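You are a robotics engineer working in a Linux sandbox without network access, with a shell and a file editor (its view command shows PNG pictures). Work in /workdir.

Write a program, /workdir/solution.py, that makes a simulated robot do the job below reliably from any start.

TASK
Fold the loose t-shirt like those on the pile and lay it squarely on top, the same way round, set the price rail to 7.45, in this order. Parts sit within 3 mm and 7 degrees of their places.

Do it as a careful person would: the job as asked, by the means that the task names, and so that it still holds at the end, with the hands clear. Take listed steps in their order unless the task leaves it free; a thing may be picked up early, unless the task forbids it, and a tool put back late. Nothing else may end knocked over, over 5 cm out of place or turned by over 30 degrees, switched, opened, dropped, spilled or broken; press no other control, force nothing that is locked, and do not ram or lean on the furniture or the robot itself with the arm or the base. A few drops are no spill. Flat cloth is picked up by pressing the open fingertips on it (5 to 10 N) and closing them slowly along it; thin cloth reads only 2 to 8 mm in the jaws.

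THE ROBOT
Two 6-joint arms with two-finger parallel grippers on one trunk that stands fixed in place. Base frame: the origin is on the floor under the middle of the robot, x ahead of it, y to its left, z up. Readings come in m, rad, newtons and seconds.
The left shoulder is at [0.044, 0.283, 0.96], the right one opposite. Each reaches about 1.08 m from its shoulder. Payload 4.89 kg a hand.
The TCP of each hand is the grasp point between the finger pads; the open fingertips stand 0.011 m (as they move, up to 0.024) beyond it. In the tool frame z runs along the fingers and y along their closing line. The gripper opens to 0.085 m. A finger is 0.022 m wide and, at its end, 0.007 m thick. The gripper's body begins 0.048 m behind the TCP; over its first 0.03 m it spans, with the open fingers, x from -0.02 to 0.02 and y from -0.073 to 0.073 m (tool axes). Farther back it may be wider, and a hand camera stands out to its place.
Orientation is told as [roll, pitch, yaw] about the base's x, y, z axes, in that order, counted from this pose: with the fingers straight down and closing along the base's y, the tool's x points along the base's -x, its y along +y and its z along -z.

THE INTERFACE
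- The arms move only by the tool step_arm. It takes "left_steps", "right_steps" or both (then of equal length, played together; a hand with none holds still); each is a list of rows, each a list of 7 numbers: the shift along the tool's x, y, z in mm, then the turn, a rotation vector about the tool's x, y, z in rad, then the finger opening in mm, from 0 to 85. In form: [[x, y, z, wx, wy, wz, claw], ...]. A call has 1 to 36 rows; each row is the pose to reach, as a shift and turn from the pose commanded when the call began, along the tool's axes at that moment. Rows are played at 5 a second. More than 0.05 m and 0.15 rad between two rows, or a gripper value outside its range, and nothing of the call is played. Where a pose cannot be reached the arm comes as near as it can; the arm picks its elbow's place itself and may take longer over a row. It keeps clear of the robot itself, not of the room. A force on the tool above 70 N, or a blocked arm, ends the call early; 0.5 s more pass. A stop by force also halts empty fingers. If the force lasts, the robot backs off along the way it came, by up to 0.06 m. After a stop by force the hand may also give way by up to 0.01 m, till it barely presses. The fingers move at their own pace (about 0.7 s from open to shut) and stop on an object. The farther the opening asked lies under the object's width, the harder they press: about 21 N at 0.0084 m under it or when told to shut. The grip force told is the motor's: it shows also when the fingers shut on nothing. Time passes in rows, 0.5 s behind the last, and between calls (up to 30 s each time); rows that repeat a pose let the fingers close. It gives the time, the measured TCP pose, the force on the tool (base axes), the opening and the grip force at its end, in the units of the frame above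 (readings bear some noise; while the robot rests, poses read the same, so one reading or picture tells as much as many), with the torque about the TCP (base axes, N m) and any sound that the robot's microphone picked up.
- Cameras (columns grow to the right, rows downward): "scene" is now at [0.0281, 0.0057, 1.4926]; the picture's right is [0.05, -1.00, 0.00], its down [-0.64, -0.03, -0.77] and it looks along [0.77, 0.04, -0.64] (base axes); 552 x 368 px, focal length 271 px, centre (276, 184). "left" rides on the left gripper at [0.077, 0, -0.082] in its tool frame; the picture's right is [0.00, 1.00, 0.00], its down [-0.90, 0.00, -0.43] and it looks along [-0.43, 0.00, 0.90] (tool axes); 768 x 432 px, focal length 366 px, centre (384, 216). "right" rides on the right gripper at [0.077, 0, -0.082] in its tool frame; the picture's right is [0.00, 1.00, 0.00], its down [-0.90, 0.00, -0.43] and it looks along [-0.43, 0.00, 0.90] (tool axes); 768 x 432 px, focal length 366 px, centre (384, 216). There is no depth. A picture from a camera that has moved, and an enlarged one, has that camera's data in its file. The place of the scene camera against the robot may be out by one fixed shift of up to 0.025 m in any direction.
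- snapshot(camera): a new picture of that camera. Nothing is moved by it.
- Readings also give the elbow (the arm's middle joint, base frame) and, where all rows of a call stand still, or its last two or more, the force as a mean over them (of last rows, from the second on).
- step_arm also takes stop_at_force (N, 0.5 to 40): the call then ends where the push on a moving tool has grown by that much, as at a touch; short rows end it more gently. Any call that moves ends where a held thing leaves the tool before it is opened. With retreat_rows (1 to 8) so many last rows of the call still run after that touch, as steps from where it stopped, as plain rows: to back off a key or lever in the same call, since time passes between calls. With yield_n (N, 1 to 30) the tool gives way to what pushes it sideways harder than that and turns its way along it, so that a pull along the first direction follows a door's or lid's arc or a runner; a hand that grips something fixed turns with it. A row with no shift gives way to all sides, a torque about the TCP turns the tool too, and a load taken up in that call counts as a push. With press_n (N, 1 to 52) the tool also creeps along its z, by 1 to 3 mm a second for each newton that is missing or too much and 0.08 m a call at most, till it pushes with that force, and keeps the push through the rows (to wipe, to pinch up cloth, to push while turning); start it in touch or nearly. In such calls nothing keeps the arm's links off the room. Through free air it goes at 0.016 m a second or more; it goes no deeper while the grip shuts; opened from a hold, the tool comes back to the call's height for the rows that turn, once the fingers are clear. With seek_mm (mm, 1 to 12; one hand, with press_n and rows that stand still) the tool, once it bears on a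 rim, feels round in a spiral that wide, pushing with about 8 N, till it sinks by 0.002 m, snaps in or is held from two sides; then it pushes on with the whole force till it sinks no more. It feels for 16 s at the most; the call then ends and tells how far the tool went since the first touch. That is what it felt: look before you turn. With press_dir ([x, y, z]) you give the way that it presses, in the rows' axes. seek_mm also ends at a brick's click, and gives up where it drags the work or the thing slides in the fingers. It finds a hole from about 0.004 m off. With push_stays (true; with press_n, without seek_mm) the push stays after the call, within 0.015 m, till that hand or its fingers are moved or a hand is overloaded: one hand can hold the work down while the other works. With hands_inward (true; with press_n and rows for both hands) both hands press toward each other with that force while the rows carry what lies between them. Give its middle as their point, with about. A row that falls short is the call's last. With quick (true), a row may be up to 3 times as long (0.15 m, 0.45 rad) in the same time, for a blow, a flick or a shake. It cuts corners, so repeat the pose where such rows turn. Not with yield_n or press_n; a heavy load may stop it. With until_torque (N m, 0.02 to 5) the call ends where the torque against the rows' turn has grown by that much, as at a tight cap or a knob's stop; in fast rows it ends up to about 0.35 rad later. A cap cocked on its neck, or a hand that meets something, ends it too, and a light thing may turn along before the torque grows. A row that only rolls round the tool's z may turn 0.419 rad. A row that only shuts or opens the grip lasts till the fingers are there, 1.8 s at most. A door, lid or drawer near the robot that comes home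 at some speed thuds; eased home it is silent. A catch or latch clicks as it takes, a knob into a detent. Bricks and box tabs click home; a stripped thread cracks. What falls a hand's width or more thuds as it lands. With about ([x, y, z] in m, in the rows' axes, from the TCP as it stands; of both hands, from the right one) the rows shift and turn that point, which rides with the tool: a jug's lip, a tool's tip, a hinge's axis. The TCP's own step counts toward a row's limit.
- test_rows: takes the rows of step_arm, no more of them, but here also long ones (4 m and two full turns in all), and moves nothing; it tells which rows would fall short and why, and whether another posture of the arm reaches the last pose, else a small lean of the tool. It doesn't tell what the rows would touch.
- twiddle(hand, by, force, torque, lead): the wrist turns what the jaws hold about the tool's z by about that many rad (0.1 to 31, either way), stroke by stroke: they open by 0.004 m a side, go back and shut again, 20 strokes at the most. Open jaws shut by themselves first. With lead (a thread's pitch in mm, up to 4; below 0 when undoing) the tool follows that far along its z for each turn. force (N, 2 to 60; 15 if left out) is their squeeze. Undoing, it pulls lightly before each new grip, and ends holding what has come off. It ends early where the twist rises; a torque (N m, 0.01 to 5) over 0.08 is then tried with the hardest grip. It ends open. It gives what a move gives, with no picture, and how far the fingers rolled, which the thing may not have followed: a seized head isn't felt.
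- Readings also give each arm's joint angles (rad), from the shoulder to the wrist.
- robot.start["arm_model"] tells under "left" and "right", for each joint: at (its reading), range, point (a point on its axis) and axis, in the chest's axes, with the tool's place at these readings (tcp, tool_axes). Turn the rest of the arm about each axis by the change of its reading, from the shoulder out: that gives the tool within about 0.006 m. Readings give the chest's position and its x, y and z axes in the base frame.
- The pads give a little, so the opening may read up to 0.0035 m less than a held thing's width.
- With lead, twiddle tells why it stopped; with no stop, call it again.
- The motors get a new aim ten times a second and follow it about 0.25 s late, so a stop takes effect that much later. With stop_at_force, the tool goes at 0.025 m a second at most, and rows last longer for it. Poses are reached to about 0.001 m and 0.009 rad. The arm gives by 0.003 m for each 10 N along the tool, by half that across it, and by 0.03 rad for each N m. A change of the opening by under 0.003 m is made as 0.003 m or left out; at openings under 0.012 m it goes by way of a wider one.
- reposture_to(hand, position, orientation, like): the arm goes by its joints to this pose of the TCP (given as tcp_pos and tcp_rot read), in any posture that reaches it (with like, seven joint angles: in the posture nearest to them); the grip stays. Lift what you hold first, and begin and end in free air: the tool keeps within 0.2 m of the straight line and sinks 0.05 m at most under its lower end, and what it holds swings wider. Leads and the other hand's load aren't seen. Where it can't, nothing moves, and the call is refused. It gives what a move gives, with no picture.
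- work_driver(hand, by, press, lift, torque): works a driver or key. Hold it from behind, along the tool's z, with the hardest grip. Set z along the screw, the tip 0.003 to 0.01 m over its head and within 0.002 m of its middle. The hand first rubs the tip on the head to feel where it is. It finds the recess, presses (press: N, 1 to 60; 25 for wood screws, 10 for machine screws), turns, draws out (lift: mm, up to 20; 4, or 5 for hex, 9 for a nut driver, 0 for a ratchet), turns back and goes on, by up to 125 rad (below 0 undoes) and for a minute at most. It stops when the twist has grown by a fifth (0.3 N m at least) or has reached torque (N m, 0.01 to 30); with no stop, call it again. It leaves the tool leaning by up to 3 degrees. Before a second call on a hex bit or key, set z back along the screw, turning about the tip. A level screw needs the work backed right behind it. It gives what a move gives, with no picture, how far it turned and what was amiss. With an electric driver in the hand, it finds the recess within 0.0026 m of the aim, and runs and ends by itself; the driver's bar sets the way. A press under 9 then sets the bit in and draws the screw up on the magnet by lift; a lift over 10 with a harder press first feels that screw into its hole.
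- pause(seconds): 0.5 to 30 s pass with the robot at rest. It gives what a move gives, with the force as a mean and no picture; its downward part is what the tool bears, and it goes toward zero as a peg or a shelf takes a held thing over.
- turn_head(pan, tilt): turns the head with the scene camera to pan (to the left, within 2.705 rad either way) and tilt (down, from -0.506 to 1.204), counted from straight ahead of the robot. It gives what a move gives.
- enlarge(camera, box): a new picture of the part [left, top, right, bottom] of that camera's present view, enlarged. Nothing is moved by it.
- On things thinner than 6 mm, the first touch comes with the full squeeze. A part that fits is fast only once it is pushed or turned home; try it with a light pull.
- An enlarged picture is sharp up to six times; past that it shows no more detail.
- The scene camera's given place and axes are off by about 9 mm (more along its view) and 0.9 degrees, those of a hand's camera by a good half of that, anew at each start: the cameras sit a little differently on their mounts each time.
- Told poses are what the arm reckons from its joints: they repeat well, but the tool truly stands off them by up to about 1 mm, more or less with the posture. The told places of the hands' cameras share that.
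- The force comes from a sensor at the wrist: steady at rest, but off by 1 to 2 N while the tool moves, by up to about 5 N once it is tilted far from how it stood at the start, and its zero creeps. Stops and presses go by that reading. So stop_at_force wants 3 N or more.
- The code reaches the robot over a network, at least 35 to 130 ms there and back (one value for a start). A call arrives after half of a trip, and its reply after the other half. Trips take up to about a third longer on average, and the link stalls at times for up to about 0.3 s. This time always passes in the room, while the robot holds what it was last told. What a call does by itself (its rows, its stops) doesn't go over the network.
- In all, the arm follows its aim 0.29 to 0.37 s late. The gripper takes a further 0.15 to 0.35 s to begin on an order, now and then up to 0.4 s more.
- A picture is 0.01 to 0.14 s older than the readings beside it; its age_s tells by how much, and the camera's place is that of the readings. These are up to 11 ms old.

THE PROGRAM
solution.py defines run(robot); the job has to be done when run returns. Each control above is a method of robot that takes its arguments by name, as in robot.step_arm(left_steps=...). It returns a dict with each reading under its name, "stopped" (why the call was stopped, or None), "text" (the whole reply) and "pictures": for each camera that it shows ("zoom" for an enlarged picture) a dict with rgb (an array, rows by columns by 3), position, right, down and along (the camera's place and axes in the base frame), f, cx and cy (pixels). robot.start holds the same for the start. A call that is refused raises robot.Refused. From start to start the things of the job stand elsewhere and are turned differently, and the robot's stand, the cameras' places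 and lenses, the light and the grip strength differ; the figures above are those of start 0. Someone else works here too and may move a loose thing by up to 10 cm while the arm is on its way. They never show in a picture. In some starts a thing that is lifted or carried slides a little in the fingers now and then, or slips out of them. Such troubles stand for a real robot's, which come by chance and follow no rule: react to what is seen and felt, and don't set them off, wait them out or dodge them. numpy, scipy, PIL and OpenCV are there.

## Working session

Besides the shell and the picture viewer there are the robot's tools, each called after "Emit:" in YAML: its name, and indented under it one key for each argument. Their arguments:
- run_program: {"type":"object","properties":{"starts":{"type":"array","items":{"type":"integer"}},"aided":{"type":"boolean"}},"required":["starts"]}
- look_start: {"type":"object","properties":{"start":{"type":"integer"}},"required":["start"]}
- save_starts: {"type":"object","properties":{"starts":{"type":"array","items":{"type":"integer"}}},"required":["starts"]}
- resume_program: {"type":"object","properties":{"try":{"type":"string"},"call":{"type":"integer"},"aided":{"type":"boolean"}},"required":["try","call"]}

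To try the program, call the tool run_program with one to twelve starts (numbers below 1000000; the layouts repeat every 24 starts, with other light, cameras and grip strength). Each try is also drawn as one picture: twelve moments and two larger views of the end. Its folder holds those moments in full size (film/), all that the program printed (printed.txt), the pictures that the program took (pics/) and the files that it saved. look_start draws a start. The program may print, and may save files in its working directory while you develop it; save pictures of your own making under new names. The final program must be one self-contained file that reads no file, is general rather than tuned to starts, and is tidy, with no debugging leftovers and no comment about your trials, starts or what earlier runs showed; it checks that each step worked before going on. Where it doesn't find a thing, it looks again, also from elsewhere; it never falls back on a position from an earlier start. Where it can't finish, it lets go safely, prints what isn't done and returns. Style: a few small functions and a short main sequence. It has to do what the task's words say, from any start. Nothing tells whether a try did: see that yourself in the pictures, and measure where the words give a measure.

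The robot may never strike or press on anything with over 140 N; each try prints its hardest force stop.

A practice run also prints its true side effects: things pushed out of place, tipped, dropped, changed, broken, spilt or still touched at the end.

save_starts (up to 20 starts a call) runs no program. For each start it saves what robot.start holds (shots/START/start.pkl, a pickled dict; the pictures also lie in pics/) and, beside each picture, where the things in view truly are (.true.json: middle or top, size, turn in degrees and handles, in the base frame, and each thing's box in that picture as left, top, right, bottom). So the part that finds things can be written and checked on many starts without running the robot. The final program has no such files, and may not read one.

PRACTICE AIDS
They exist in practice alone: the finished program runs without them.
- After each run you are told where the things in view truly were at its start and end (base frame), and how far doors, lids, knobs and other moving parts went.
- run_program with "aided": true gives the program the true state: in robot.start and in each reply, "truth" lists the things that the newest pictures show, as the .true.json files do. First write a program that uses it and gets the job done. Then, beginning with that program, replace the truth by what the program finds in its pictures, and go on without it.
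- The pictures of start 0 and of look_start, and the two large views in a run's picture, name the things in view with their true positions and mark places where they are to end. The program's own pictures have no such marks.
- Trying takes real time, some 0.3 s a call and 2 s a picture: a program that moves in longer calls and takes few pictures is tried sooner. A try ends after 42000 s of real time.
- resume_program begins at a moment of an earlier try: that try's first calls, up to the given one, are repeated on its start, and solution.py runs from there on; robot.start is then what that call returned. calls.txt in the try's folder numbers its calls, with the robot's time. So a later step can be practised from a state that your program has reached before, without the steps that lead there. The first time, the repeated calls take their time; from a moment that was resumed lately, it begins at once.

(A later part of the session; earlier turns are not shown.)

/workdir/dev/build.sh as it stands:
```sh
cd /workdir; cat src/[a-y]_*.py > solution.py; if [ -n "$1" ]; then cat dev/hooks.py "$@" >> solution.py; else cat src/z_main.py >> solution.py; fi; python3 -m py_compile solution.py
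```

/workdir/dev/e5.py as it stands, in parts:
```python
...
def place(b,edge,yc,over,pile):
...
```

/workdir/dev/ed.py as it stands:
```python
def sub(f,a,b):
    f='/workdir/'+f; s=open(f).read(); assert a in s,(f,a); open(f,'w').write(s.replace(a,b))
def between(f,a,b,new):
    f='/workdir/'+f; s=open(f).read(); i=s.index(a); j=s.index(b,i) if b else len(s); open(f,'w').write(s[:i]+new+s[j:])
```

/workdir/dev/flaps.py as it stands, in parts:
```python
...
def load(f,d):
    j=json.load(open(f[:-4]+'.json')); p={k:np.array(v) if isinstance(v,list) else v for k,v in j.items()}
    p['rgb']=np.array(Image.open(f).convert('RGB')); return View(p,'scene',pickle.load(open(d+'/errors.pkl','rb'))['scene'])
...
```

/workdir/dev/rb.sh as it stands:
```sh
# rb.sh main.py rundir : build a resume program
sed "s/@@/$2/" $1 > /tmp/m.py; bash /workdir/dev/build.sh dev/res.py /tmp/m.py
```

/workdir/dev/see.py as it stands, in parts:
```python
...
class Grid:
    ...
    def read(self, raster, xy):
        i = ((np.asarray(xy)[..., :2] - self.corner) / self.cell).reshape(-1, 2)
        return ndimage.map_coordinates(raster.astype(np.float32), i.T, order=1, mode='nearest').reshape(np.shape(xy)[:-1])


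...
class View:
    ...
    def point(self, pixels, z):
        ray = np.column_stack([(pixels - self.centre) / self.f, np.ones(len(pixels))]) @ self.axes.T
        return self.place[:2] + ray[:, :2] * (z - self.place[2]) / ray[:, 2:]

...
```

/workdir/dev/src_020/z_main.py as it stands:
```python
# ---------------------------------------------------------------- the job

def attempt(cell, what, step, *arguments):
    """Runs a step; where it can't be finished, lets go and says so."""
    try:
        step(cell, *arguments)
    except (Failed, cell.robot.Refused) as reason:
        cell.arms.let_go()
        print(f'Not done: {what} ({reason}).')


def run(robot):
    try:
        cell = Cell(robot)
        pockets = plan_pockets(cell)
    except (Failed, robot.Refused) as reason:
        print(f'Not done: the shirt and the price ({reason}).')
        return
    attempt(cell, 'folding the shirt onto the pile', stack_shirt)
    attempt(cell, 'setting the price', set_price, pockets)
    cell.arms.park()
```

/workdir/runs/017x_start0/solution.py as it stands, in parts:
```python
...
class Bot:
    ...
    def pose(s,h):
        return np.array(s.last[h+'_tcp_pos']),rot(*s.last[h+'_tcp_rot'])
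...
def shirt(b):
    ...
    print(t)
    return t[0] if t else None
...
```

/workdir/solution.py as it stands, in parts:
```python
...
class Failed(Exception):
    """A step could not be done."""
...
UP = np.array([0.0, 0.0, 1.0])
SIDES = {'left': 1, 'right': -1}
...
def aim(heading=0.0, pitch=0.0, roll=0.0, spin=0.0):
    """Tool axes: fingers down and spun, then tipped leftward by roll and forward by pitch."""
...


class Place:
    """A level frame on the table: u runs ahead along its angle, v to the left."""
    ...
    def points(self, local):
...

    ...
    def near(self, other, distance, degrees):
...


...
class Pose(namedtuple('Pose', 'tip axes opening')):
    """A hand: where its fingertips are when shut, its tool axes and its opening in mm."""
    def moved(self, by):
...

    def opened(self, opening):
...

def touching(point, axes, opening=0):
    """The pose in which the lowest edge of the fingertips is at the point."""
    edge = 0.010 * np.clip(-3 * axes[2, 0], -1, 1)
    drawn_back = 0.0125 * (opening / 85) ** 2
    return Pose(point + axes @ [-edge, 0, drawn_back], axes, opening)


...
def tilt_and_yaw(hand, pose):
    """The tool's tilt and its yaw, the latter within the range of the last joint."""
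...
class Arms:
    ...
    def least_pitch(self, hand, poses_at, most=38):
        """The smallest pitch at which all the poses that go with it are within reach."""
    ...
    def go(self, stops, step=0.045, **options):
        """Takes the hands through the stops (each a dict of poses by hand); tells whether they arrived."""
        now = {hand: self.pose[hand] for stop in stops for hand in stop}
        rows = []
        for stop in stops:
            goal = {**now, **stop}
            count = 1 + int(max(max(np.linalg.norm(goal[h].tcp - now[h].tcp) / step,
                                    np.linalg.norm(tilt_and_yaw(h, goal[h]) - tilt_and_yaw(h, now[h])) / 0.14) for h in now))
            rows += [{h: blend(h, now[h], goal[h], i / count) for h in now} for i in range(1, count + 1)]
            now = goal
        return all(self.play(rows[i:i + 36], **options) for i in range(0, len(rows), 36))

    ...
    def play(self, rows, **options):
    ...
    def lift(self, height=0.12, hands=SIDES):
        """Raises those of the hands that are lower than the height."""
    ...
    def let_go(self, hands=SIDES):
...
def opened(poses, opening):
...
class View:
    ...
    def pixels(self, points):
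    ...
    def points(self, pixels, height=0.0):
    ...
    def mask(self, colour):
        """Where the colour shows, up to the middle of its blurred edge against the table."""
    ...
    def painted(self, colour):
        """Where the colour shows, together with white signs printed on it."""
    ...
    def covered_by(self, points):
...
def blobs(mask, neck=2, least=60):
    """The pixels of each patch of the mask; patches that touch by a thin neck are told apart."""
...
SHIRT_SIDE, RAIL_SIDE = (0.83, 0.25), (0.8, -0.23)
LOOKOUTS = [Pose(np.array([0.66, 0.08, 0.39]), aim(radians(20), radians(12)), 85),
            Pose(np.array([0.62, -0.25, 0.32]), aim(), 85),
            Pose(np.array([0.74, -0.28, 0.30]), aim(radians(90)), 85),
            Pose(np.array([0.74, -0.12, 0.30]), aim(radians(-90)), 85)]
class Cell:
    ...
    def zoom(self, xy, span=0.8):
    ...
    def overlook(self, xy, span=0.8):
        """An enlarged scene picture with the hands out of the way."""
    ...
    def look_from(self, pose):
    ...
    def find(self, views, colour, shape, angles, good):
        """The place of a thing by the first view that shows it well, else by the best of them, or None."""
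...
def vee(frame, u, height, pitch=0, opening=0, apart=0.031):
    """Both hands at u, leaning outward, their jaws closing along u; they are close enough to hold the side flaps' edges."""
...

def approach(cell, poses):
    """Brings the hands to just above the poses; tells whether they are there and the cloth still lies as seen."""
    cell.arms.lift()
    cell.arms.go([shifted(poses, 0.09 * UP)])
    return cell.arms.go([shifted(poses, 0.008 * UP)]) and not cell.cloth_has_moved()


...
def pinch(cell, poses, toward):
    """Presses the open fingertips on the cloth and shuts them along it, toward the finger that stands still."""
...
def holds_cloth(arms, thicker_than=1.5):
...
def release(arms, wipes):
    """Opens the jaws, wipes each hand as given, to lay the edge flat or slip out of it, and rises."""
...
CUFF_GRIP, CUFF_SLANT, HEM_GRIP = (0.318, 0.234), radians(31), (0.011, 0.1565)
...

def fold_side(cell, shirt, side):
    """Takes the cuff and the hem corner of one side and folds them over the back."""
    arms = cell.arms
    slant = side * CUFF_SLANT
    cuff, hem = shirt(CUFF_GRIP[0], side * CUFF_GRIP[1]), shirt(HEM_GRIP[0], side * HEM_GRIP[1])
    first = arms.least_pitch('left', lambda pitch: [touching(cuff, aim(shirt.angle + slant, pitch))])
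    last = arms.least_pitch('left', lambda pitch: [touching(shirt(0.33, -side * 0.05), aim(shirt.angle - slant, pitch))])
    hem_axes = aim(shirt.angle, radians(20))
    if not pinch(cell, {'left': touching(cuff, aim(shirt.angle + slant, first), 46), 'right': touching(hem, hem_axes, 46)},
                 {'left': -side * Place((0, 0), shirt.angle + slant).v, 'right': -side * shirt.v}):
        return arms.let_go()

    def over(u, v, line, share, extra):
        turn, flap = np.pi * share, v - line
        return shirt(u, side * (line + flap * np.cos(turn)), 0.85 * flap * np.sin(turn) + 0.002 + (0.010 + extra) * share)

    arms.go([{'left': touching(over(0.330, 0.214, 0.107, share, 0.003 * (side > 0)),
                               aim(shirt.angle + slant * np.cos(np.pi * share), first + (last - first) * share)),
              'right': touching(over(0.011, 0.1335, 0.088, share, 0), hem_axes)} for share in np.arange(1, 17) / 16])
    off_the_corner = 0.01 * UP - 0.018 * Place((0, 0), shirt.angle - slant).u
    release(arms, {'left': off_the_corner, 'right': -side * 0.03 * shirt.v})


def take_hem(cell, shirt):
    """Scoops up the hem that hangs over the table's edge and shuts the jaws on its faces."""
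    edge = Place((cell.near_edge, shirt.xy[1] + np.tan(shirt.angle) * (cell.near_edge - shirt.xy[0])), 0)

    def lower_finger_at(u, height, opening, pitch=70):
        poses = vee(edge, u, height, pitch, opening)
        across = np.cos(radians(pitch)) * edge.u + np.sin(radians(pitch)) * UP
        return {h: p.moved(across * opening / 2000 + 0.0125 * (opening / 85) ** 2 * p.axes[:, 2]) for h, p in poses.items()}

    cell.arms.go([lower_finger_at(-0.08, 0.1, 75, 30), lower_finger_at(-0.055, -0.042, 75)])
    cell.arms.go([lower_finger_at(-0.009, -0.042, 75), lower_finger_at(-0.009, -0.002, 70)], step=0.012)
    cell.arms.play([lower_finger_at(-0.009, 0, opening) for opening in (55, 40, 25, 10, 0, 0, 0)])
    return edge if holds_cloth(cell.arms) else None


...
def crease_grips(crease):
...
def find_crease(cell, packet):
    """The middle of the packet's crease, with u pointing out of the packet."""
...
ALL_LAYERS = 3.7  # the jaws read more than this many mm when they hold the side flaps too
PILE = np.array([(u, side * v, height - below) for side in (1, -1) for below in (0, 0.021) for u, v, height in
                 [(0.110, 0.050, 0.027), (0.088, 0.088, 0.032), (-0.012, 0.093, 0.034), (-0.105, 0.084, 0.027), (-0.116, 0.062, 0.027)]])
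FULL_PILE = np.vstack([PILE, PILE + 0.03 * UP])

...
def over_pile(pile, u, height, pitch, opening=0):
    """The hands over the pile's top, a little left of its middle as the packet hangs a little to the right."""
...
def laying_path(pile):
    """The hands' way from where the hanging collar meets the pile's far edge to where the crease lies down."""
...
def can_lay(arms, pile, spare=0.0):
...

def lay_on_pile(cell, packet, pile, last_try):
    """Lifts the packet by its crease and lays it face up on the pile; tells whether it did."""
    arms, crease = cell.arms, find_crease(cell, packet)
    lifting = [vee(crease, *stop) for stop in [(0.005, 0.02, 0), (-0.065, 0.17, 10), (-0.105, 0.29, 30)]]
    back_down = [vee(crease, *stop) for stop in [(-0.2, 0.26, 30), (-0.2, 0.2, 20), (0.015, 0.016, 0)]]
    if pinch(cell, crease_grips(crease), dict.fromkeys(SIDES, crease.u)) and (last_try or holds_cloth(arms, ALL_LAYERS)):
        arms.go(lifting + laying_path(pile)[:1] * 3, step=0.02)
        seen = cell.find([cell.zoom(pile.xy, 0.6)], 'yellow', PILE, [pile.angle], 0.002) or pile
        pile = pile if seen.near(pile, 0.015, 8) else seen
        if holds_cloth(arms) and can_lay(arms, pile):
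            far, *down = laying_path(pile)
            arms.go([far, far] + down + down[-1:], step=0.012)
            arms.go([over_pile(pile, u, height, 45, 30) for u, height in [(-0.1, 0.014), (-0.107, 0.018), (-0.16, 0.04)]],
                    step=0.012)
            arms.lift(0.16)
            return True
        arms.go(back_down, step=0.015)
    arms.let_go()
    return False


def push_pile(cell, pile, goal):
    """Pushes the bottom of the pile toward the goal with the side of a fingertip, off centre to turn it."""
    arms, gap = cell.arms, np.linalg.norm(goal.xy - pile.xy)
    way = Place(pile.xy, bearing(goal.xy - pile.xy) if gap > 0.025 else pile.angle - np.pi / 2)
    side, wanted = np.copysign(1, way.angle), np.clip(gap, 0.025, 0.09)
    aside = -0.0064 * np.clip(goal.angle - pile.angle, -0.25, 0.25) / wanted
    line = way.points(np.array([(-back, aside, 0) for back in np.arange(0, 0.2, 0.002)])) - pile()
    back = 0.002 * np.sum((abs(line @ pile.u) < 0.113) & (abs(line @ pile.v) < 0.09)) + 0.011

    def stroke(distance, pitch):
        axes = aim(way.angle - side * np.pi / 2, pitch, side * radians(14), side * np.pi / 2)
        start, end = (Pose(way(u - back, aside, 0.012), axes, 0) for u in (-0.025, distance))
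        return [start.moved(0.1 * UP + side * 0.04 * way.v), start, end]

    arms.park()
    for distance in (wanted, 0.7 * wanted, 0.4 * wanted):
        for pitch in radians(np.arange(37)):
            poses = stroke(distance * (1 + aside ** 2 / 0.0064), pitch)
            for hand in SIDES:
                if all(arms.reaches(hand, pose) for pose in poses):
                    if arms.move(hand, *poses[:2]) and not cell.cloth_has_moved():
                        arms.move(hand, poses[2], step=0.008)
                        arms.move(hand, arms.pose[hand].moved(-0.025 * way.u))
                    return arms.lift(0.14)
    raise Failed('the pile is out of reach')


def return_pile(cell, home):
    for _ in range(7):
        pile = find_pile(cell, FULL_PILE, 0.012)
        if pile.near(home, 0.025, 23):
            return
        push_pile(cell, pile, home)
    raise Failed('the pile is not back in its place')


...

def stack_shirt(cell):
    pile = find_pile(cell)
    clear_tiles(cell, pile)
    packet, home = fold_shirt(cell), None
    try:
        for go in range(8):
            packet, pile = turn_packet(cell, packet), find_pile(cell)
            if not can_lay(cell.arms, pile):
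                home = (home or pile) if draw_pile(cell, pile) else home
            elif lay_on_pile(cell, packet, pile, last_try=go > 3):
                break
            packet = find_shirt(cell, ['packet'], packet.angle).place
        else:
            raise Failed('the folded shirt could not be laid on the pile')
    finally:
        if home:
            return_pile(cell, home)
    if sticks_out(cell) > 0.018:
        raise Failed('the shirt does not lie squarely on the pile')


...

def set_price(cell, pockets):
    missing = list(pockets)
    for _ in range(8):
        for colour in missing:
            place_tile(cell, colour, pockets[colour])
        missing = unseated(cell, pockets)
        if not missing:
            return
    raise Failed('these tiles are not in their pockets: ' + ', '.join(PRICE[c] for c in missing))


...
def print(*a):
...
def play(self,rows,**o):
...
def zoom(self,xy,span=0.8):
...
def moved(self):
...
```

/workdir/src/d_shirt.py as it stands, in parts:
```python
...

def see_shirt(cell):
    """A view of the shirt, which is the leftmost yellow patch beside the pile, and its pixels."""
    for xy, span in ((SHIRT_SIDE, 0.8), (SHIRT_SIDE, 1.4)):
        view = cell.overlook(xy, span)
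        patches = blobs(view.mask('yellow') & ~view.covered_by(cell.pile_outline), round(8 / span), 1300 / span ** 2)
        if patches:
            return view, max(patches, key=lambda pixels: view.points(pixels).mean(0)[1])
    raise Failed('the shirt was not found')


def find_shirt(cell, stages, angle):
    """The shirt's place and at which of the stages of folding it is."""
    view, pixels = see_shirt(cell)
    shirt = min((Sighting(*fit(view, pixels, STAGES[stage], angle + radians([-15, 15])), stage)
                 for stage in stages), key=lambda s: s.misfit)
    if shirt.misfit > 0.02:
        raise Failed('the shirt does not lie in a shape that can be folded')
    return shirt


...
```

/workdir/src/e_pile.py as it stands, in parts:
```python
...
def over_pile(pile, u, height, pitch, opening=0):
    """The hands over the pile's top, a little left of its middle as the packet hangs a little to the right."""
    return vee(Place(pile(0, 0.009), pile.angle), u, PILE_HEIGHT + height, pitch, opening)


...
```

```bash
cd /workdir; cat > /tmp/e.py <<'EOF'
import sys; sys.path.insert(0,'/workdir/dev')
from ed import *
between('src/d_shirt.py','def see_shirt','def find_shirt','''def shirt_views(cell):
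    yield cell.overlook(SHIRT_SIDE)
    yield cell.overlook(SHIRT_SIDE, 1.4)
    yield cell.look_from(LOOKOUTS[0])


def see_shirt(cell):
    """A view of the shirt, which is the leftmost yellow patch beside the pile, and its pixels."""
    for view in shirt_views(cell):
        pixel = np.linalg.norm(view.place - [*SHIRT_SIDE, 0]) / view.focal
        cloth = view.mask('yellow') & ~view.covered_by(cell.pile_outline)
        patches = blobs(cloth, round(0.016 / pixel), 0.005 / pixel ** 2)
        if patches:
            return view, max(patches, key=lambda pixels: view.points(pixels).mean(0)[1])
    raise Failed('the shirt was not found')


''')
sub('src/e_pile.py','pile(0, 0.009)','pile(0, 0.008)')
EOF
python3 /tmp/e.py; bash dev/build.sh; awk 'length>120{print FILENAME":"FNR": "$0}' src/*.py; python3 -m pyflakes solution.py 2>&1 | head
```

```text
src/a_motion.py:147:                                     np.linalg.norm(tilt_and_yaw(h, goal[h]) - tilt_and_yaw(h, now[h])) / 0.14) for h in now))
src/b_vision.py:89:     return np.sqrt(np.prod(np.ptp(pixels, axis=0)) / np.prod(np.ptp(view.pixels(Place(there, 0).points(shape)), axis=0)))
src/b_vision.py:93:     """Places a shape, turned near one of the angles, so that its outline hugs the pixels; gives misfit (m) and place."""
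src/b_vision.py:148:         return np.concatenate([x / spread] + [1000 * (a.points(p) - b.points(q))[:, :2].ravel() for a, p, b, q in links])
src/d_shirt.py:4:     """Both hands at u, leaning outward, their jaws closing along u; they are close enough to hold the side flaps' edges."""
src/d_shirt.py:5:     return {hand: Pose(frame(u, side * apart, height), aim(frame.angle, radians(pitch), radians(-30 * side), -np.pi / 2), opening)
src/d_shirt.py:51:     arms.play([{h: arms.pose[h].moved(share * wipe + up * UP).opened(30) for h, wipe in wipes.items()} for share, up in path])
src/d_shirt.py:117:     last = arms.least_pitch('left', lambda pitch: [touching(shirt(0.33, -side * 0.05), aim(shirt.angle - slant, pitch))])
src/d_shirt.py:119:     if not pinch(cell, {'left': touching(cuff, aim(shirt.angle + slant, first), 46), 'right': touching(hem, hem_axes, 46)},
src/d_shirt.py:125:         return shirt(u, side * (line + flap * np.cos(turn)), 0.85 * flap * np.sin(turn) + 0.002 + (0.010 + extra) * share)
src/d_shirt.py:141:         return {h: p.moved(across * opening / 2000 + 0.0125 * (opening / 85) ** 2 * p.axes[:, 2]) for h, p in poses.items()}
src/d_shirt.py:173:     """Slides the strip until its hem hangs over the table's edge: by its middle to turn it, else by a pull at the hem."""
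src/e_pile.py:6:                  [(0.110, 0.050, 0.027), (0.088, 0.088, 0.032), (-0.012, 0.093, 0.034), (-0.105, 0.084, 0.027), (-0.116, 0.062, 0.027)]])
src/e_pile.py:46:     if pinch(cell, crease_grips(crease), dict.fromkeys(SIDES, crease.u)) and (last_try or holds_cloth(arms, ALL_LAYERS)):
src/e_pile.py:53:             arms.go([over_pile(pile, u, height, 45, 30) for u, height in [(-0.1, 0.014), (-0.107, 0.018), (-0.16, 0.04)]],
src/f_tiles.py:124:     """Takes a fallen tile with the hand leaning over its top and tips it upright at the spot; tells if it was gripped."""
src/f_tiles.py:139:     """Grips a tile that lies askew or hemmed in by its outline from above, either way across, and lays it on the spot."""
src/f_tiles.py:144:         outlines = [view.points(pixels, 0.025)[:, :2].astype(np.float32) for pixels in blobs(view.painted(colour), 3, 600)]
python3.13: No module named pyflakes
```

```bash
cd /workdir; cp -r src dev/src_049; cat > /tmp/e.py <<'EOF'
import sys; sys.path.insert(0,'/workdir/dev')
from ed import *
A,B,C,D,E,F=['src/'+n+'.py' for n in 'a_motion b_vision c_cell d_shirt e_pile f_tiles'.split()]
sub(A,'''            count = 1 + int(max(max(np.linalg.norm(goal[h].tcp - now[h].tcp) / step,
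                                    np.linalg.norm(tilt_and_yaw(h, goal[h]) - tilt_and_yaw(h, now[h])) / 0.14) for h in now))
''','''            shift = max(np.linalg.norm(goal[h].tcp - now[h].tcp) for h in now)
            turn = max(np.linalg.norm(tilt_and_yaw(h, goal[h]) - tilt_and_yaw(h, now[h])) for h in now)
            count = 1 + int(max(shift / step, turn / 0.14))
''')
sub(A,'''def touching(point, axes, opening=0):
    """The pose in which the lowest edge of the fingertips is at the point."""
    edge = 0.010 * np.clip(-3 * axes[2, 0], -1, 1)
    drawn_back = 0.0125 * (opening / 85) ** 2
    return Pose(point + axes @ [-edge, 0, drawn_back], axes, opening)
''','''def drawn_back(opening):
    """How far the fingertips stand behind where they are when shut."""
    return 0.0125 * (opening / 85) ** 2


def touching(point, axes, opening=0):
    """The pose in which the lowest edge of the fingertips is at the point."""
    edge = 0.010 * np.clip(-3 * axes[2, 0], -1, 1)
    return Pose(point + axes @ [-edge, 0, drawn_back(opening)], axes, opening)
''')
sub(B,'''    return np.sqrt(np.prod(np.ptp(pixels, axis=0)) / np.prod(np.ptp(view.pixels(Place(there, 0).points(shape)), axis=0)))
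''','''    expected = view.pixels(Place(there, 0).points(shape))
    return np.sqrt(np.prod(np.ptp(pixels, axis=0) / np.ptp(expected, axis=0)))
''')
sub(B,'Places a shape, turned near one of the angles, so that its outline hugs the pixels; gives misfit (m) and place.','Places a shape, turned near one of the angles, so that its outline hugs the pixels; gives misfit and place.')
sub(B,'''        return np.concatenate([x / spread] + [1000 * (a.points(p) - b.points(q))[:, :2].ravel() for a, p, b, q in links])
''','''        gaps = [1000 * (a.points(p) - b.points(q))[:, :2].ravel() for a, p, b, q in links]
        return np.concatenate([x / spread] + gaps)
''')
between(D,'    """Both hands at u, leaning','def approach','''    """Both hands at u, leaning outward so that they can come close together, their jaws closing along u."""
    axes = {hand: aim(frame.angle, radians(pitch), radians(-30 * side), -np.pi / 2) for hand, side in SIDES.items()}
    return {hand: Pose(frame(u, side * apart, height), axes[hand], opening) for hand, side in SIDES.items()}


''')
sub(D,'''    arms.play([{h: arms.pose[h].moved(share * wipe + up * UP).opened(30) for h, wipe in wipes.items()} for share, up in path])
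''','''    arms.play([{hand: arms.pose[hand].moved(share * wipe + up * UP).opened(30) for hand, wipe in wipes.items()}
               for share, up in path])
''')
between(D,'def fold_side','def take_hem','''def swung_over(shirt, side, u, v, line, share, rise):
    """Where the point (u, v) of a side is when that has turned by a share of its way about the fold line."""
    turn, flap = np.pi * share, v - line
    return shirt(u, side * (line + flap * np.cos(turn)), 0.85 * flap * np.sin(turn) + 0.002 + rise * share)


def fold_side(cell, shirt, side):
    """Takes the cuff and the hem corner of one side and folds them over the back."""
    arms = cell.arms
    before, after = (Place(shirt.xy, shirt.angle + way * side * CUFF_SLANT) for way in (1, -1))
    cuff, hem = shirt(CUFF_GRIP[0], side * CUFF_GRIP[1]), shirt(HEM_GRIP[0], side * HEM_GRIP[1])
    first = arms.least_pitch('left', lambda pitch: [touching(cuff, aim(before.angle, pitch))])
    last = arms.least_pitch('left', lambda pitch: [touching(shirt(0.33, -side * 0.05), aim(after.angle, pitch))])
    hem_axes = aim(shirt.angle, radians(20))
    grips = {'left': touching(cuff, aim(before.angle, first), 46), 'right': touching(hem, hem_axes, 46)}
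    if not pinch(cell, grips, toward={'left': -side * before.v, 'right': -side * shirt.v}):
        return arms.let_go()

    def hands_at(share):
        cuff_axes = aim(shirt.angle + side * CUFF_SLANT * np.cos(np.pi * share), first + (last - first) * share)
        cuff_rise = 0.013 if side > 0 else 0.010
        return {'left': touching(swung_over(shirt, side, 0.330, 0.214, 0.107, share, cuff_rise), cuff_axes),
                'right': touching(swung_over(shirt, side, 0.011, 0.1335, 0.088, share, 0.010), hem_axes)}

    arms.go([hands_at(share) for share in np.arange(1, 17) / 16])
    release(arms, {'left': 0.01 * UP - 0.018 * after.u, 'right': -side * 0.03 * shirt.v})


''')
sub(D,"p.moved(across * opening / 2000 + 0.0125 * (opening / 85) ** 2 * p.axes[:, 2])","p.moved(across * opening / 2000 + drawn_back(opening) * p.axes[:, 2])")
sub(D,"Slides the strip until its hem hangs over the table's edge: by its middle to turn it, else by a pull at the hem.","Slides the strip until its hem hangs over the table's edge: by its middle to turn it, else by its hem.")
between(E,'PILE = np.array','FULL_PILE','''PILE_RIM = [(0.110, 0.050, 0.027), (0.088, 0.088, 0.032), (-0.012, 0.093, 0.034), (-0.105, 0.084, 0.027),
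            (-0.116, 0.062, 0.027)]
PILE = np.array([(u, side * v, height - below) for side in (1, -1) for below in (0, 0.021) for u, v, height in PILE_RIM])
''')
sub(E,"for u, v, height in PILE_RIM])","for u, v, h in PILE_RIM])"); sub(E,"side * v, height - below","side * v, h - below")
between(E,'def lay_on_pile','def push_pile','''def lay_down(arms, pile):
    """Lays the hanging packet on the pile, collar first, and draws the open jaws off its crease."""
    far, *down = laying_path(pile)
    drawing_off = [over_pile(pile, u, height, 45, 30) for u, height in [(-0.1, 0.014), (-0.107, 0.018), (-0.16, 0.04)]]
    arms.go([far, far] + down + down[-1:], step=0.012)
    arms.go(drawing_off, step=0.012)
    arms.lift(0.16)


def lay_on_pile(cell, packet, pile, last_try):
    """Lifts the packet by its crease and lays it face up on the pile, or else back; tells whether it is on the pile."""
    arms, crease = cell.arms, find_crease(cell, packet)
    lifting = [vee(crease, *stop) for stop in [(0.005, 0.02, 0), (-0.065, 0.17, 10), (-0.105, 0.29, 30)]]
    back_down = [vee(crease, *stop) for stop in [(-0.2, 0.26, 30), (-0.2, 0.2, 20), (0.015, 0.016, 0)]]
    pinched = pinch(cell, crease_grips(crease), toward=dict.fromkeys(SIDES, crease.u))
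    if pinched and (last_try or holds_cloth(arms, ALL_LAYERS)):
        arms.go(lifting + laying_path(pile)[:1] * 3, step=0.02)
        seen = cell.find([cell.zoom(pile.xy, 0.6)], 'yellow', PILE, [pile.angle], 0.002) or pile
        pile = pile if seen.near(pile, 0.015, 8) else seen
        if holds_cloth(arms) and can_lay(arms, pile):
            lay_down(arms, pile)
            return True
        arms.go(back_down, step=0.015)
    arms.let_go()
    return False


''')
sub(E,'''def return_pile(cell, home):
''','''def return_pile(cell, home):
    """Pushes the pile back to where it stood before it was drawn within reach."""
''')
sub(E,'''def stack_shirt(cell):
''','''def stack_shirt(cell):
    """Folds the shirt and lays it on the pile, which is drawn within reach for that and then put back."""
''')
sub(F,"Takes a fallen tile with the hand leaning over its top and tips it upright at the spot; tells if it was gripped.","Takes a fallen tile, the hand leaning over its top, and tips it upright at the spot; tells if it was gripped.")
sub(F,"Grips a tile that lies askew or hemmed in by its outline from above, either way across, and lays it on the spot.","Grips a tile that lies askew or hemmed in across its outline, either way, and lays it on the spot.")
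sub(F,'''        outlines = [view.points(pixels, 0.025)[:, :2].astype(np.float32) for pixels in blobs(view.painted(colour), 3, 600)]
        for middle, sides, degrees in map(cv2.minAreaRect, outlines):
''','''        for pixels in blobs(view.painted(colour), 3, 600):
            middle, sides, degrees = cv2.minAreaRect(view.points(pixels, 0.025)[:, :2].astype(np.float32))
''')
sub(F,'''def set_price(cell, pockets):
''','''def set_price(cell, pockets):
    """Stands each tile in its pocket, and has further goes at those that are not then seen there."""
''')
EOF
python3 /tmp/e.py; bash dev/build.sh; awk 'length>120{print FILENAME":"FNR": "$0}' src/*.py; wc -l solution.py
python3 - <<'EOF'
import ast,re
src=open('/workdir/solution.py').read(); t=ast.parse(src)
names=[n.name for n in ast.walk(t) if isinstance(n,(ast.FunctionDef,ast.ClassDef))]
names+=[x.id for n in t.body if isinstance(n,ast.Assign) for tt in n.targets for x in ast.walk(tt) if isinstance(x,ast.Name)]
print('unused',[n for n in names if len(re.findall(r'\b'+n+r'\b',src))<2])
import builtins,symtable
g={s.get_name() for s in symtable.symtable(src,'s','exec').get_symbols() if s.is_assigned() or s.is_imported() or s.is_namespace()}
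def walk(tb):
    for s in tb.get_symbols():
        if s.is_global() and s.get_name() not in g and not hasattr(builtins,s.get_name()): print('undefined',s.get_name(),tb.get_name())
    for c in tb.get_children(): walk(c)
walk(symtable.symtable(src,'s','exec'))
EOF
```

```text
1125 solution.py
unused ['run', '__call__']
```

Emit:
run_program:
  starts: [2000,2001,2002,2003,2004,2005,2006,2007,2008,2009]

```text
start 2000: the program ran to its end; ended at 563 s after 296 calls; force stops 0; side effects: none; picture: runs/050_start2000/film.png
truly, at the start (base frame, m): yellow t-shirt middle [0.87, 0.253, 0.742], its own corners (two of the hem, then the upper outer ends) [[0.645, 0.077, 0.742], [0.632, 0.41, 0.742], [0.975, 0.51, 0.743], [0.995, 0.005, 0.743]], the middle of its top edge [1.073, 0.261, 0.742], 100% lying open; price rail middle [0.704, -0.263, 0.753], turned -90.0 degrees; green pound tile middle [0.645, -0.245, 0.766], turned -99.0 degrees; red seven tile middle [0.788, -0.01, 0.766], turned -168.0 degrees; black point tile middle [0.816, -0.098, 0.766], turned 73.0 degrees; blue four tile middle [0.653, -0.083, 0.766], turned 175.0 degrees; purple five tile middle [0.747, -0.12, 0.766], turned 167.0 degrees; folded yellow t-shirt middle [0.915, -0.29, 0.771], turned -75.0 degrees
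truly, at the end (base frame, m): yellow t-shirt middle [0.911, -0.286, 0.797], its own corners (two of the hem, then the upper outer ends) [[0.992, -0.215, 0.788], [0.995, -0.287, 0.789], [0.966, -0.272, 0.794], [0.961, -0.284, 0.81]], the middle of its top edge [1.02, -0.264, 0.783], 28% lying open; price rail middle [0.706, -0.263, 0.753], turned -90.0 degrees; green pound tile middle [0.705, -0.187, 0.779], turned -90.0 degrees; red seven tile middle [0.706, -0.225, 0.779], turned -90.0 degrees; black point tile middle [0.705, -0.263, 0.779], turned 90.0 degrees; blue four tile middle [0.706, -0.301, 0.779], turned -91.0 degrees; purple five tile middle [0.705, -0.339, 0.779], turned -90.0 degrees; blue seed tube middle [0.736, -0.85, 0.769], turned -90.0 degrees; soil tamper middle [0.803, -0.85, 0.775], turned -90.0 degrees

start 2001: the program ran to its end; ended at 546 s after 280 calls; force stops 0; side effects: none; picture: runs/050_start2001/film.png
truly, at the start (base frame, m): yellow t-shirt middle [0.861, 0.341, 0.742], its own corners (two of the hem, then the upper outer ends) [[0.622, 0.185, 0.742], [0.638, 0.518, 0.742], [0.988, 0.587, 0.743], [0.964, 0.083, 0.743]], the middle of its top edge [1.064, 0.331, 0.742], 100% lying open; price rail middle [0.709, -0.293, 0.753], turned -87.0 degrees; green pound tile middle [0.622, -0.218, 0.766], turned -2.0 degrees; red seven tile middle [0.724, -0.06, 0.766], turned -131.0 degrees; black point tile middle [0.775, -0.014, 0.766], turned 119.0 degrees; blue four tile middle [0.683, -0.003, 0.766], turned -85.0 degrees; purple five tile middle [0.645, -0.313, 0.766], turned 48.0 degrees
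truly, at the end (base frame, m): yellow t-shirt middle [0.93, -0.122, 0.795], its own corners (two of the hem, then the upper outer ends) [[1.029, -0.059, 0.786], [1.011, -0.164, 0.789], [0.981, -0.111, 0.788], [0.981, -0.131, 0.802]], the middle of its top edge [1.047, -0.123, 0.783], 29% lying open; price rail middle [0.709, -0.29, 0.753], turned -87.0 degrees; green pound tile middle [0.705, -0.214, 0.779], turned 93.0 degrees; red seven tile middle [0.707, -0.252, 0.779], turned -87.0 degrees; black point tile middle [0.709, -0.29, 0.779], turned 93.0 degrees; blue four tile middle [0.711, -0.328, 0.779], turned -87.0 degrees; purple five tile middle [0.713, -0.366, 0.779], turned 92.0 degrees; blue seed tube middle [0.736, -0.75, 0.769], turned -90.0 degrees; soil tamper middle [0.803, -0.75, 0.775], turned -90.0 degrees; dust blower middle [0.736, -0.816, 0.782], turned -90.0 degrees; purple seed tube middle [0.669, -0.882, 0.769], turned -90.0 degrees; yellow seed tube middle [0.803, -0.816, 0.769], turned -90.0 degrees; red seed tube middle [0.736, -0.882, 0.769], turned -90.0 degrees

start 2002: the program ran to its end; ended at 1077 s after 585 calls; force stops 0; side effects: price seven on the floor; picture: runs/050_start2002/film.png
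truly, at the start (base frame, m): yellow t-shirt middle [0.923, 0.347, 0.742], its own corners (two of the hem, then the upper outer ends) [[0.668, 0.218, 0.742], [0.721, 0.547, 0.742], [1.076, 0.578, 0.743], [0.996, 0.08, 0.742]], the middle of its top edge [1.123, 0.315, 0.742], 100% lying open; price rail middle [0.763, -0.166, 0.753], turned -90.0 degrees; green pound tile middle [0.702, -0.129, 0.766], turned 102.0 degrees; red seven tile middle [0.713, 0.069, 0.766], turned 101.0 degrees; black point tile middle [0.792, 0.025, 0.766], turned -130.0 degrees; blue four tile middle [0.853, 0.121, 0.766], turned 116.0 degrees; purple five tile middle [0.745, -0.013, 0.766], turned -91.0 degrees
truly, at the end (base frame, m): yellow t-shirt middle [0.943, -0.147, 0.795], its own corners (two of the hem, then the upper outer ends) [[1.004, -0.072, 0.792], [1.016, -0.161, 0.798], [1.006, -0.148, 0.792], [0.995, -0.125, 0.801]], the middle of its top edge [1.06, -0.109, 0.783], 30% lying open; price rail middle [0.762, -0.166, 0.753], turned -90.0 degrees; green pound tile middle [0.762, -0.091, 0.779], turned 90.0 degrees; red seven tile middle [0.29, 0.731, 0.015], turned 110.0 degrees; black point tile middle [0.762, -0.166, 0.779], turned 90.0 degrees; blue four tile middle [0.762, -0.204, 0.779], turned -90.0 degrees; purple five tile middle [0.762, -0.242, 0.779], turned -90.0 degrees; blue seed tube middle [0.786, -0.75, 0.769], turned -90.0 degrees; dust blower middle [0.786, -0.816, 0.782], turned -90.0 degrees; soil tamper middle [0.853, -0.75, 0.775], turned -90.0 degrees; purple seed tube middle [0.719, -0.882, 0.769], turned -90.0 degrees; red seed tube middle [0.786, -0.882, 0.769], turned -90.0 degrees
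Not done: setting the price (these tiles are not in their pockets: 7).

start 2003: the program ran to its end; ended at 605 s after 310 calls; force stops 0; side effects: none; picture: runs/050_start2003/film.png
truly, at the start (base frame, m): yellow t-shirt middle [0.862, 0.259, 0.742], its own corners (two of the hem, then the upper outer ends) [[0.63, 0.093, 0.742], [0.631, 0.426, 0.742], [0.978, 0.511, 0.743], [0.977, 0.006, 0.743]], the middle of its top edge [1.065, 0.258, 0.742], 100% lying open; price rail middle [0.705, -0.217, 0.753], turned -92.0 degrees; green pound tile middle [0.641, -0.248, 0.766], turned -2.0 degrees; red seven tile middle [0.77, 0.017, 0.766], turned -133.0 degrees; black point tile middle [0.682, -0.407, 0.766], turned 63.0 degrees; blue four tile middle [0.748, -0.369, 0.766], turned -148.0 degrees; purple five tile middle [0.646, -0.188, 0.766], turned -62.0 degrees
truly, at the end (base frame, m): yellow t-shirt middle [0.909, -0.173, 0.795], its own corners (two of the hem, then the upper outer ends) [[0.957, -0.076, 0.786], [0.994, -0.177, 0.791], [0.963, -0.16, 0.791], [0.952, -0.179, 0.798]], the middle of its top edge [1.021, -0.137, 0.783], 30% lying open; price rail middle [0.706, -0.216, 0.753], turned -91.0 degrees; green pound tile middle [0.708, -0.14, 0.779], turned 89.0 degrees; red seven tile middle [0.707, -0.178, 0.779], turned -91.0 degrees; black point tile middle [0.706, -0.216, 0.779], turned 89.0 degrees; blue four tile middle [0.706, -0.254, 0.779], turned -91.0 degrees; purple five tile middle [0.706, -0.293, 0.779], turned 89.0 degrees; blue seed tube middle [0.736, -0.85, 0.769], turned -90.0 degrees; soil tamper middle [0.803, -0.85, 0.775], turned -90.0 degrees

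start 2004: the program ran to its end; ended at 561 s after 284 calls; force stops 0; side effects: none; picture: runs/050_start2004/film.png
truly, at the start (base frame, m): yellow t-shirt middle [0.843, 0.176, 0.742], its own corners (two of the hem, then the upper outer ends) [[0.618, 0.002, 0.742], [0.606, 0.334, 0.742], [0.949, 0.432, 0.743], [0.967, -0.072, 0.743]], the middle of its top edge [1.046, 0.183, 0.742], 100% lying open; price rail middle [0.72, -0.26, 0.753], turned -90.0 degrees; green pound tile middle [0.633, -0.181, 0.766], turned 94.0 degrees; red seven tile middle [0.772, -0.465, 0.766], turned 119.0 degrees; black point tile middle [0.817, -0.024, 0.766], turned 176.0 degrees; blue four tile middle [0.716, -0.391, 0.766], turned 142.0 degrees; purple five tile middle [0.779, -0.3, 0.766], turned -172.0 degrees
truly, at the end (base frame, m): yellow t-shirt middle [0.984, -0.246, 0.795], its own corners (two of the hem, then the upper outer ends) [[1.062, -0.186, 0.789], [1.065, -0.255, 0.794], [1.029, -0.244, 0.79], [1.007, -0.239, 0.796]], the middle of its top edge [1.1, -0.223, 0.783], 30% lying open; price rail middle [0.719, -0.254, 0.753], turned -91.0 degrees; green pound tile middle [0.72, -0.179, 0.779], turned 89.0 degrees; red seven tile middle [0.72, -0.216, 0.779], turned -91.0 degrees; black point tile middle [0.719, -0.255, 0.779], turned -91.0 degrees; blue four tile middle [0.718, -0.292, 0.779], turned -91.0 degrees; purple five tile middle [0.717, -0.331, 0.779], turned -91.0 degrees; blue seed tube middle [0.736, -0.85, 0.769], turned -90.0 degrees; soil tamper middle [0.803, -0.85, 0.775], turned -90.0 degrees; dust blower middle [0.736, -0.916, 0.782], turned -90.0 degrees

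start 2005: the program ran to its end; ended at 434 s after 231 calls; force stops 0; side effects: none; picture: runs/050_start2005/film.png
truly, at the start (base frame, m): yellow t-shirt middle [0.874, 0.231, 0.742], its own corners (two of the hem, then the upper outer ends) [[0.67, 0.031, 0.742], [0.62, 0.36, 0.742], [0.95, 0.497, 0.743], [1.026, -0.002, 0.743]], the middle of its top edge [1.075, 0.261, 0.742], 100% lying open; price rail middle [0.72, -0.26, 0.753], turned -90.0 degrees; green pound tile middle [0.654, -0.214, 0.766], turned -124.0 degrees; red seven tile middle [0.671, -0.124, 0.766], turned -55.0 degrees; black point tile middle [0.713, -0.07, 0.766], turned -19.0 degrees; blue four tile middle [0.682, -0.394, 0.766], turned -34.0 degrees; purple five tile middle [0.619, -0.338, 0.766], turned 92.0 degrees
truly, at the end (base frame, m): yellow t-shirt middle [0.972, -0.214, 0.796], its own corners (two of the hem, then the upper outer ends) [[1.074, -0.163, 0.785], [1.044, -0.239, 0.786], [1.029, -0.204, 0.796], [1.003, -0.261, 0.807]], the middle of its top edge [1.086, -0.235, 0.783], 28% lying open; price rail middle [0.719, -0.254, 0.753], turned -90.0 degrees; green pound tile middle [0.72, -0.179, 0.779], turned -91.0 degrees; red seven tile middle [0.719, -0.217, 0.779], turned 89.0 degrees; black point tile middle [0.72, -0.254, 0.779], turned 90.0 degrees; blue four tile middle [0.719, -0.292, 0.779], turned 89.0 degrees; purple five tile middle [0.719, -0.33, 0.779], turned 90.0 degrees; blue seed tube middle [0.736, -0.85, 0.769], turned -90.0 degrees; soil tamper middle [0.803, -0.85, 0.775], turned -90.0 degrees

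start 2006: the program ran to its end; ended at 497 s after 264 calls; force stops 0; side effects: none; picture: runs/050_start2006/film.png
truly, at the start (base frame, m): yellow t-shirt middle [0.885, 0.231, 0.742], its own corners (two of the hem, then the upper outer ends) [[0.665, 0.05, 0.742], [0.643, 0.383, 0.742], [0.983, 0.491, 0.743], [1.016, -0.013, 0.743]], the middle of its top edge [1.087, 0.244, 0.742], 100% lying open; price rail middle [0.72, -0.26, 0.753], turned -90.0 degrees; green pound tile middle [0.65, -0.386, 0.766], turned -94.0 degrees; red seven tile middle [0.656, -0.08, 0.766], turned 17.0 degrees; black point tile middle [0.75, -0.045, 0.766], turned 49.0 degrees; blue four tile middle [0.629, -0.189, 0.766], turned -151.0 degrees; purple five tile middle [0.805, -0.057, 0.766], turned 89.0 degrees; folded yellow t-shirt middle [0.964, -0.212, 0.771], turned -74.0 degrees; folded yellow t-shirt middle [0.962, -0.204, 0.75], turned -76.0 degrees
truly, at the end (base frame, m): yellow t-shirt middle [0.944, -0.197, 0.796], its own corners (two of the hem, then the upper outer ends) [[1.02, -0.147, 0.787], [1.035, -0.216, 0.789], [0.997, -0.183, 0.798], [1.001, -0.209, 0.804]], the middle of its top edge [1.06, -0.187, 0.783], 28% lying open; price rail middle [0.718, -0.261, 0.753], turned -90.0 degrees; green pound tile middle [0.718, -0.185, 0.779], turned -90.0 degrees; red seven tile middle [0.718, -0.223, 0.779], turned 90.0 degrees; black point tile middle [0.718, -0.261, 0.779], turned 90.0 degrees; blue four tile middle [0.718, -0.298, 0.779], turned -89.0 degrees; purple five tile middle [0.719, -0.337, 0.779], turned 90.0 degrees; blue seed tube middle [0.736, -0.85, 0.769], turned -90.0 degrees; soil tamper middle [0.803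, -0.85, 0.775], turned -90.0 degrees

start 2007: the program ran to its end; ended at 497 s after 257 calls; force stops 0; side effects: none; picture: runs/050_start2007/film.png
truly, at the start (base frame, m): yellow t-shirt middle [0.874, 0.31, 0.742], its own corners (two of the hem, then the upper outer ends) [[0.643, 0.143, 0.742], [0.643, 0.476, 0.742], [0.989, 0.562, 0.743], [0.989, 0.057, 0.743]], the middle of its top edge [1.077, 0.31, 0.742], 100% lying open; price rail middle [0.719, -0.158, 0.753], turned -86.0 degrees; green pound tile middle [0.641, -0.233, 0.766], turned -137.0 degrees; red seven tile middle [0.731, 0.126, 0.766], turned 157.0 degrees; black point tile middle [0.698, -0.352, 0.766], turned -158.0 degrees; blue four tile middle [0.651, -0.133, 0.766], turned 21.0 degrees; purple five tile middle [0.78, 0.065, 0.766], turned -86.0 degrees; folded yellow t-shirt middle [0.923, -0.113, 0.771], turned -87.0 degrees; folded yellow t-shirt middle [0.923, -0.108, 0.75], turned -89.0 degrees
truly, at the end (base frame, m): yellow t-shirt middle [0.912, -0.107, 0.796], its own corners (two of the hem, then the upper outer ends) [[1.001, -0.035, 0.786], [0.991, -0.129, 0.791], [0.945, -0.114, 0.795], [0.963, -0.103, 0.807]], the middle of its top edge [1.026, -0.11, 0.783], 29% lying open; price rail middle [0.719, -0.156, 0.753], turned -86.0 degrees; green pound tile middle [0.715, -0.081, 0.779], turned -87.0 degrees; red seven tile middle [0.717, -0.118, 0.779], turned -86.0 degrees; black point tile middle [0.72, -0.156, 0.779], turned -87.0 degrees; blue four tile middle [0.722, -0.194, 0.779], turned 93.0 degrees; purple five tile middle [0.724, -0.232, 0.779], turned -86.0 degrees; blue seed tube middle [0.736, -0.75, 0.769], turned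 -90.0 degrees; soil tamper middle [0.803, -0.75, 0.775], turned -90.0 degrees; dust blower middle [0.736, -0.816, 0.782], turned -90.0 degrees; purple seed tube middle [0.669, -0.882, 0.769], turned -90.0 degrees; yellow seed tube middle [0.803, -0.816, 0.769], turned -90.0 degrees; red seed tube middle [0.736, -0.882, 0.769], turned -90.0 degrees

start 2008: the program ran to its end; ended at 604 s after 317 calls; force stops 0; side effects: none; picture: runs/050_start2008/film.png
truly, at the start (base frame, m): yellow t-shirt middle [0.874, 0.31, 0.742], its own corners (two of the hem, then the upper outer ends) [[0.643, 0.143, 0.742], [0.643, 0.476, 0.742], [0.989, 0.562, 0.743], [0.989, 0.058, 0.743]], the middle of its top edge [1.077, 0.31, 0.742], 100% lying open; price rail middle [0.719, -0.142, 0.753], turned -86.0 degrees; green pound tile middle [0.778, 0.113, 0.766], turned 104.0 degrees; red seven tile middle [0.627, 0.052, 0.766], turned 86.0 degrees; black point tile middle [0.723, -0.312, 0.766], turned 127.0 degrees; blue four tile middle [0.756, 0.031, 0.766], turned 62.0 degrees; purple five tile middle [0.737, -0.389, 0.766], turned -108.0 degrees
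truly, at the end (base frame, m): yellow t-shirt middle [0.967, -0.119, 0.796], its own corners (two of the hem, then the upper outer ends) [[1.041, -0.064, 0.791], [1.048, -0.143, 0.792], [1.024, -0.099, 0.796], [1.008, -0.126, 0.81]], the middle of its top edge [1.08, -0.088, 0.783], 30% lying open; price rail middle [0.716, -0.14, 0.753], turned -85.0 degrees; green pound tile middle [0.709, -0.064, 0.779], turned -86.0 degrees; red seven tile middle [0.712, -0.103, 0.779], turned 95.0 degrees; black point tile middle [0.715, -0.14, 0.779], turned -85.0 degrees; blue four tile middle [0.719, -0.178, 0.779], turned 95.0 degrees; purple five tile middle [0.721, -0.215, 0.779], turned -85.0 degrees; blue seed tube middle [0.736, -0.75, 0.769], turned -90.0 degrees; soil tamper middle [0.803, -0.75, 0.775], turned -90.0 degrees; dust blower middle [0.736, -0.816, 0.782], turned -90.0 degrees; purple seed tube middle [0.669, -0.882, 0.769], turned -90.0 degrees; yellow seed tube middle [0.803, -0.816, 0.769], turned -90.0 degrees; red seed tube middle [0.736, -0.882, 0.769], turned -90.0 degrees

start 2009: the program ran to its end; ended at 599 s after 306 calls; force stops 0; side effects: none; picture: runs/050_start2009/film.png
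truly, at the start (base frame, m): yellow t-shirt middle [0.869, 0.252, 0.742], its own corners (two of the hem, then the upper outer ends) [[0.616, 0.121, 0.742], [0.664, 0.45, 0.742], [1.019, 0.485, 0.743], [0.946, -0.014, 0.743]], the middle of its top edge [1.07, 0.223, 0.742], 100% lying open; price rail middle [0.717, -0.225, 0.753], turned -93.0 degrees; green pound tile middle [0.708, -0.505, 0.766], turned 179.0 degrees; red seven tile middle [0.749, -0.053, 0.766], turned 44.0 degrees; black point tile middle [0.639, -0.332, 0.766], turned 4.0 degrees; blue four tile middle [0.806, -0.326, 0.766], turned -120.0 degrees; purple five tile middle [0.779, -0.257, 0.766], turned -75.0 degrees
truly, at the end (base frame, m): yellow t-shirt middle [1.028, -0.236, 0.794], its own corners (two of the hem, then the upper outer ends) [[1.088, -0.147, 0.785], [1.105, -0.24, 0.786], [1.089, -0.192, 0.789], [1.063, -0.277, 0.802]], the middle of its top edge [1.15, -0.227, 0.783], 30% lying open; price rail middle [0.718, -0.227, 0.753], turned -93.0 degrees; green pound tile middle [0.722, -0.151, 0.779], turned -93.0 degrees; red seven tile middle [0.719, -0.189, 0.779], turned 87.0 degrees; black point tile middle [0.717, -0.227, 0.779], turned 87.0 degrees; blue four tile middle [0.716, -0.265, 0.779], turned -94.0 degrees; purple five tile middle [0.713, -0.303, 0.779], turned 87.0 degrees; blue seed tube middle [0.736, -0.85, 0.769], turned -90.0 degrees; soil tamper middle [0.803, -0.85, 0.775], turned -90.0 degrees
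```

```bash
cd /workdir; cat > dev/fin.py <<'EOF'
# fin.py dirs: the last close views of pile and rail of each try
import sys,glob,json,numpy as np
from PIL import Image,ImageDraw
ds=sys.argv[1:]; W,H=330,220; n=5
m=Image.new('RGB',(W*n,2*H*((len(ds)+n-1)//n)))
for i,d in enumerate(ds):
    fs=sorted(glob.glob(d+'/pics/*zoom.json'),key=lambda f:int(f.split('/')[-1].split('_')[0]))
    F=[json.load(open(f)) for f in fs]; key='f' if 'f' in F[0] else [k for k in F[0] if 'focal' in k][0]
    top=max(x[key] for x in F); close=[f for f,x in zip(fs,F) if x[key]>0.95*top]
    for r,f in enumerate((close[0],close[-1])):
        im=Image.open(f[:-4]+'png').resize((W,H),Image.LANCZOS); ImageDraw.Draw(im).text((3,3),d[-4:],fill='white')
        m.paste(im,(W*(i%n),H*(2*(i//n)+r)))
m.save('pics/m.png')
EOF
python3 dev/fin.py runs/050*; cat runs/050_start2002/printed.txt; ls runs/050_start2002/film
```

```text
Not done: setting the price (these tiles are not in their pockets: 7).
00_0s.png
01_32s.png
02_75s.png
03_117s.png
04_174s.png
05_248s.png
06_384s.png
07_538s.png
08_704s.png
09_826s.png
10_964s.png
11_1077s.png
```

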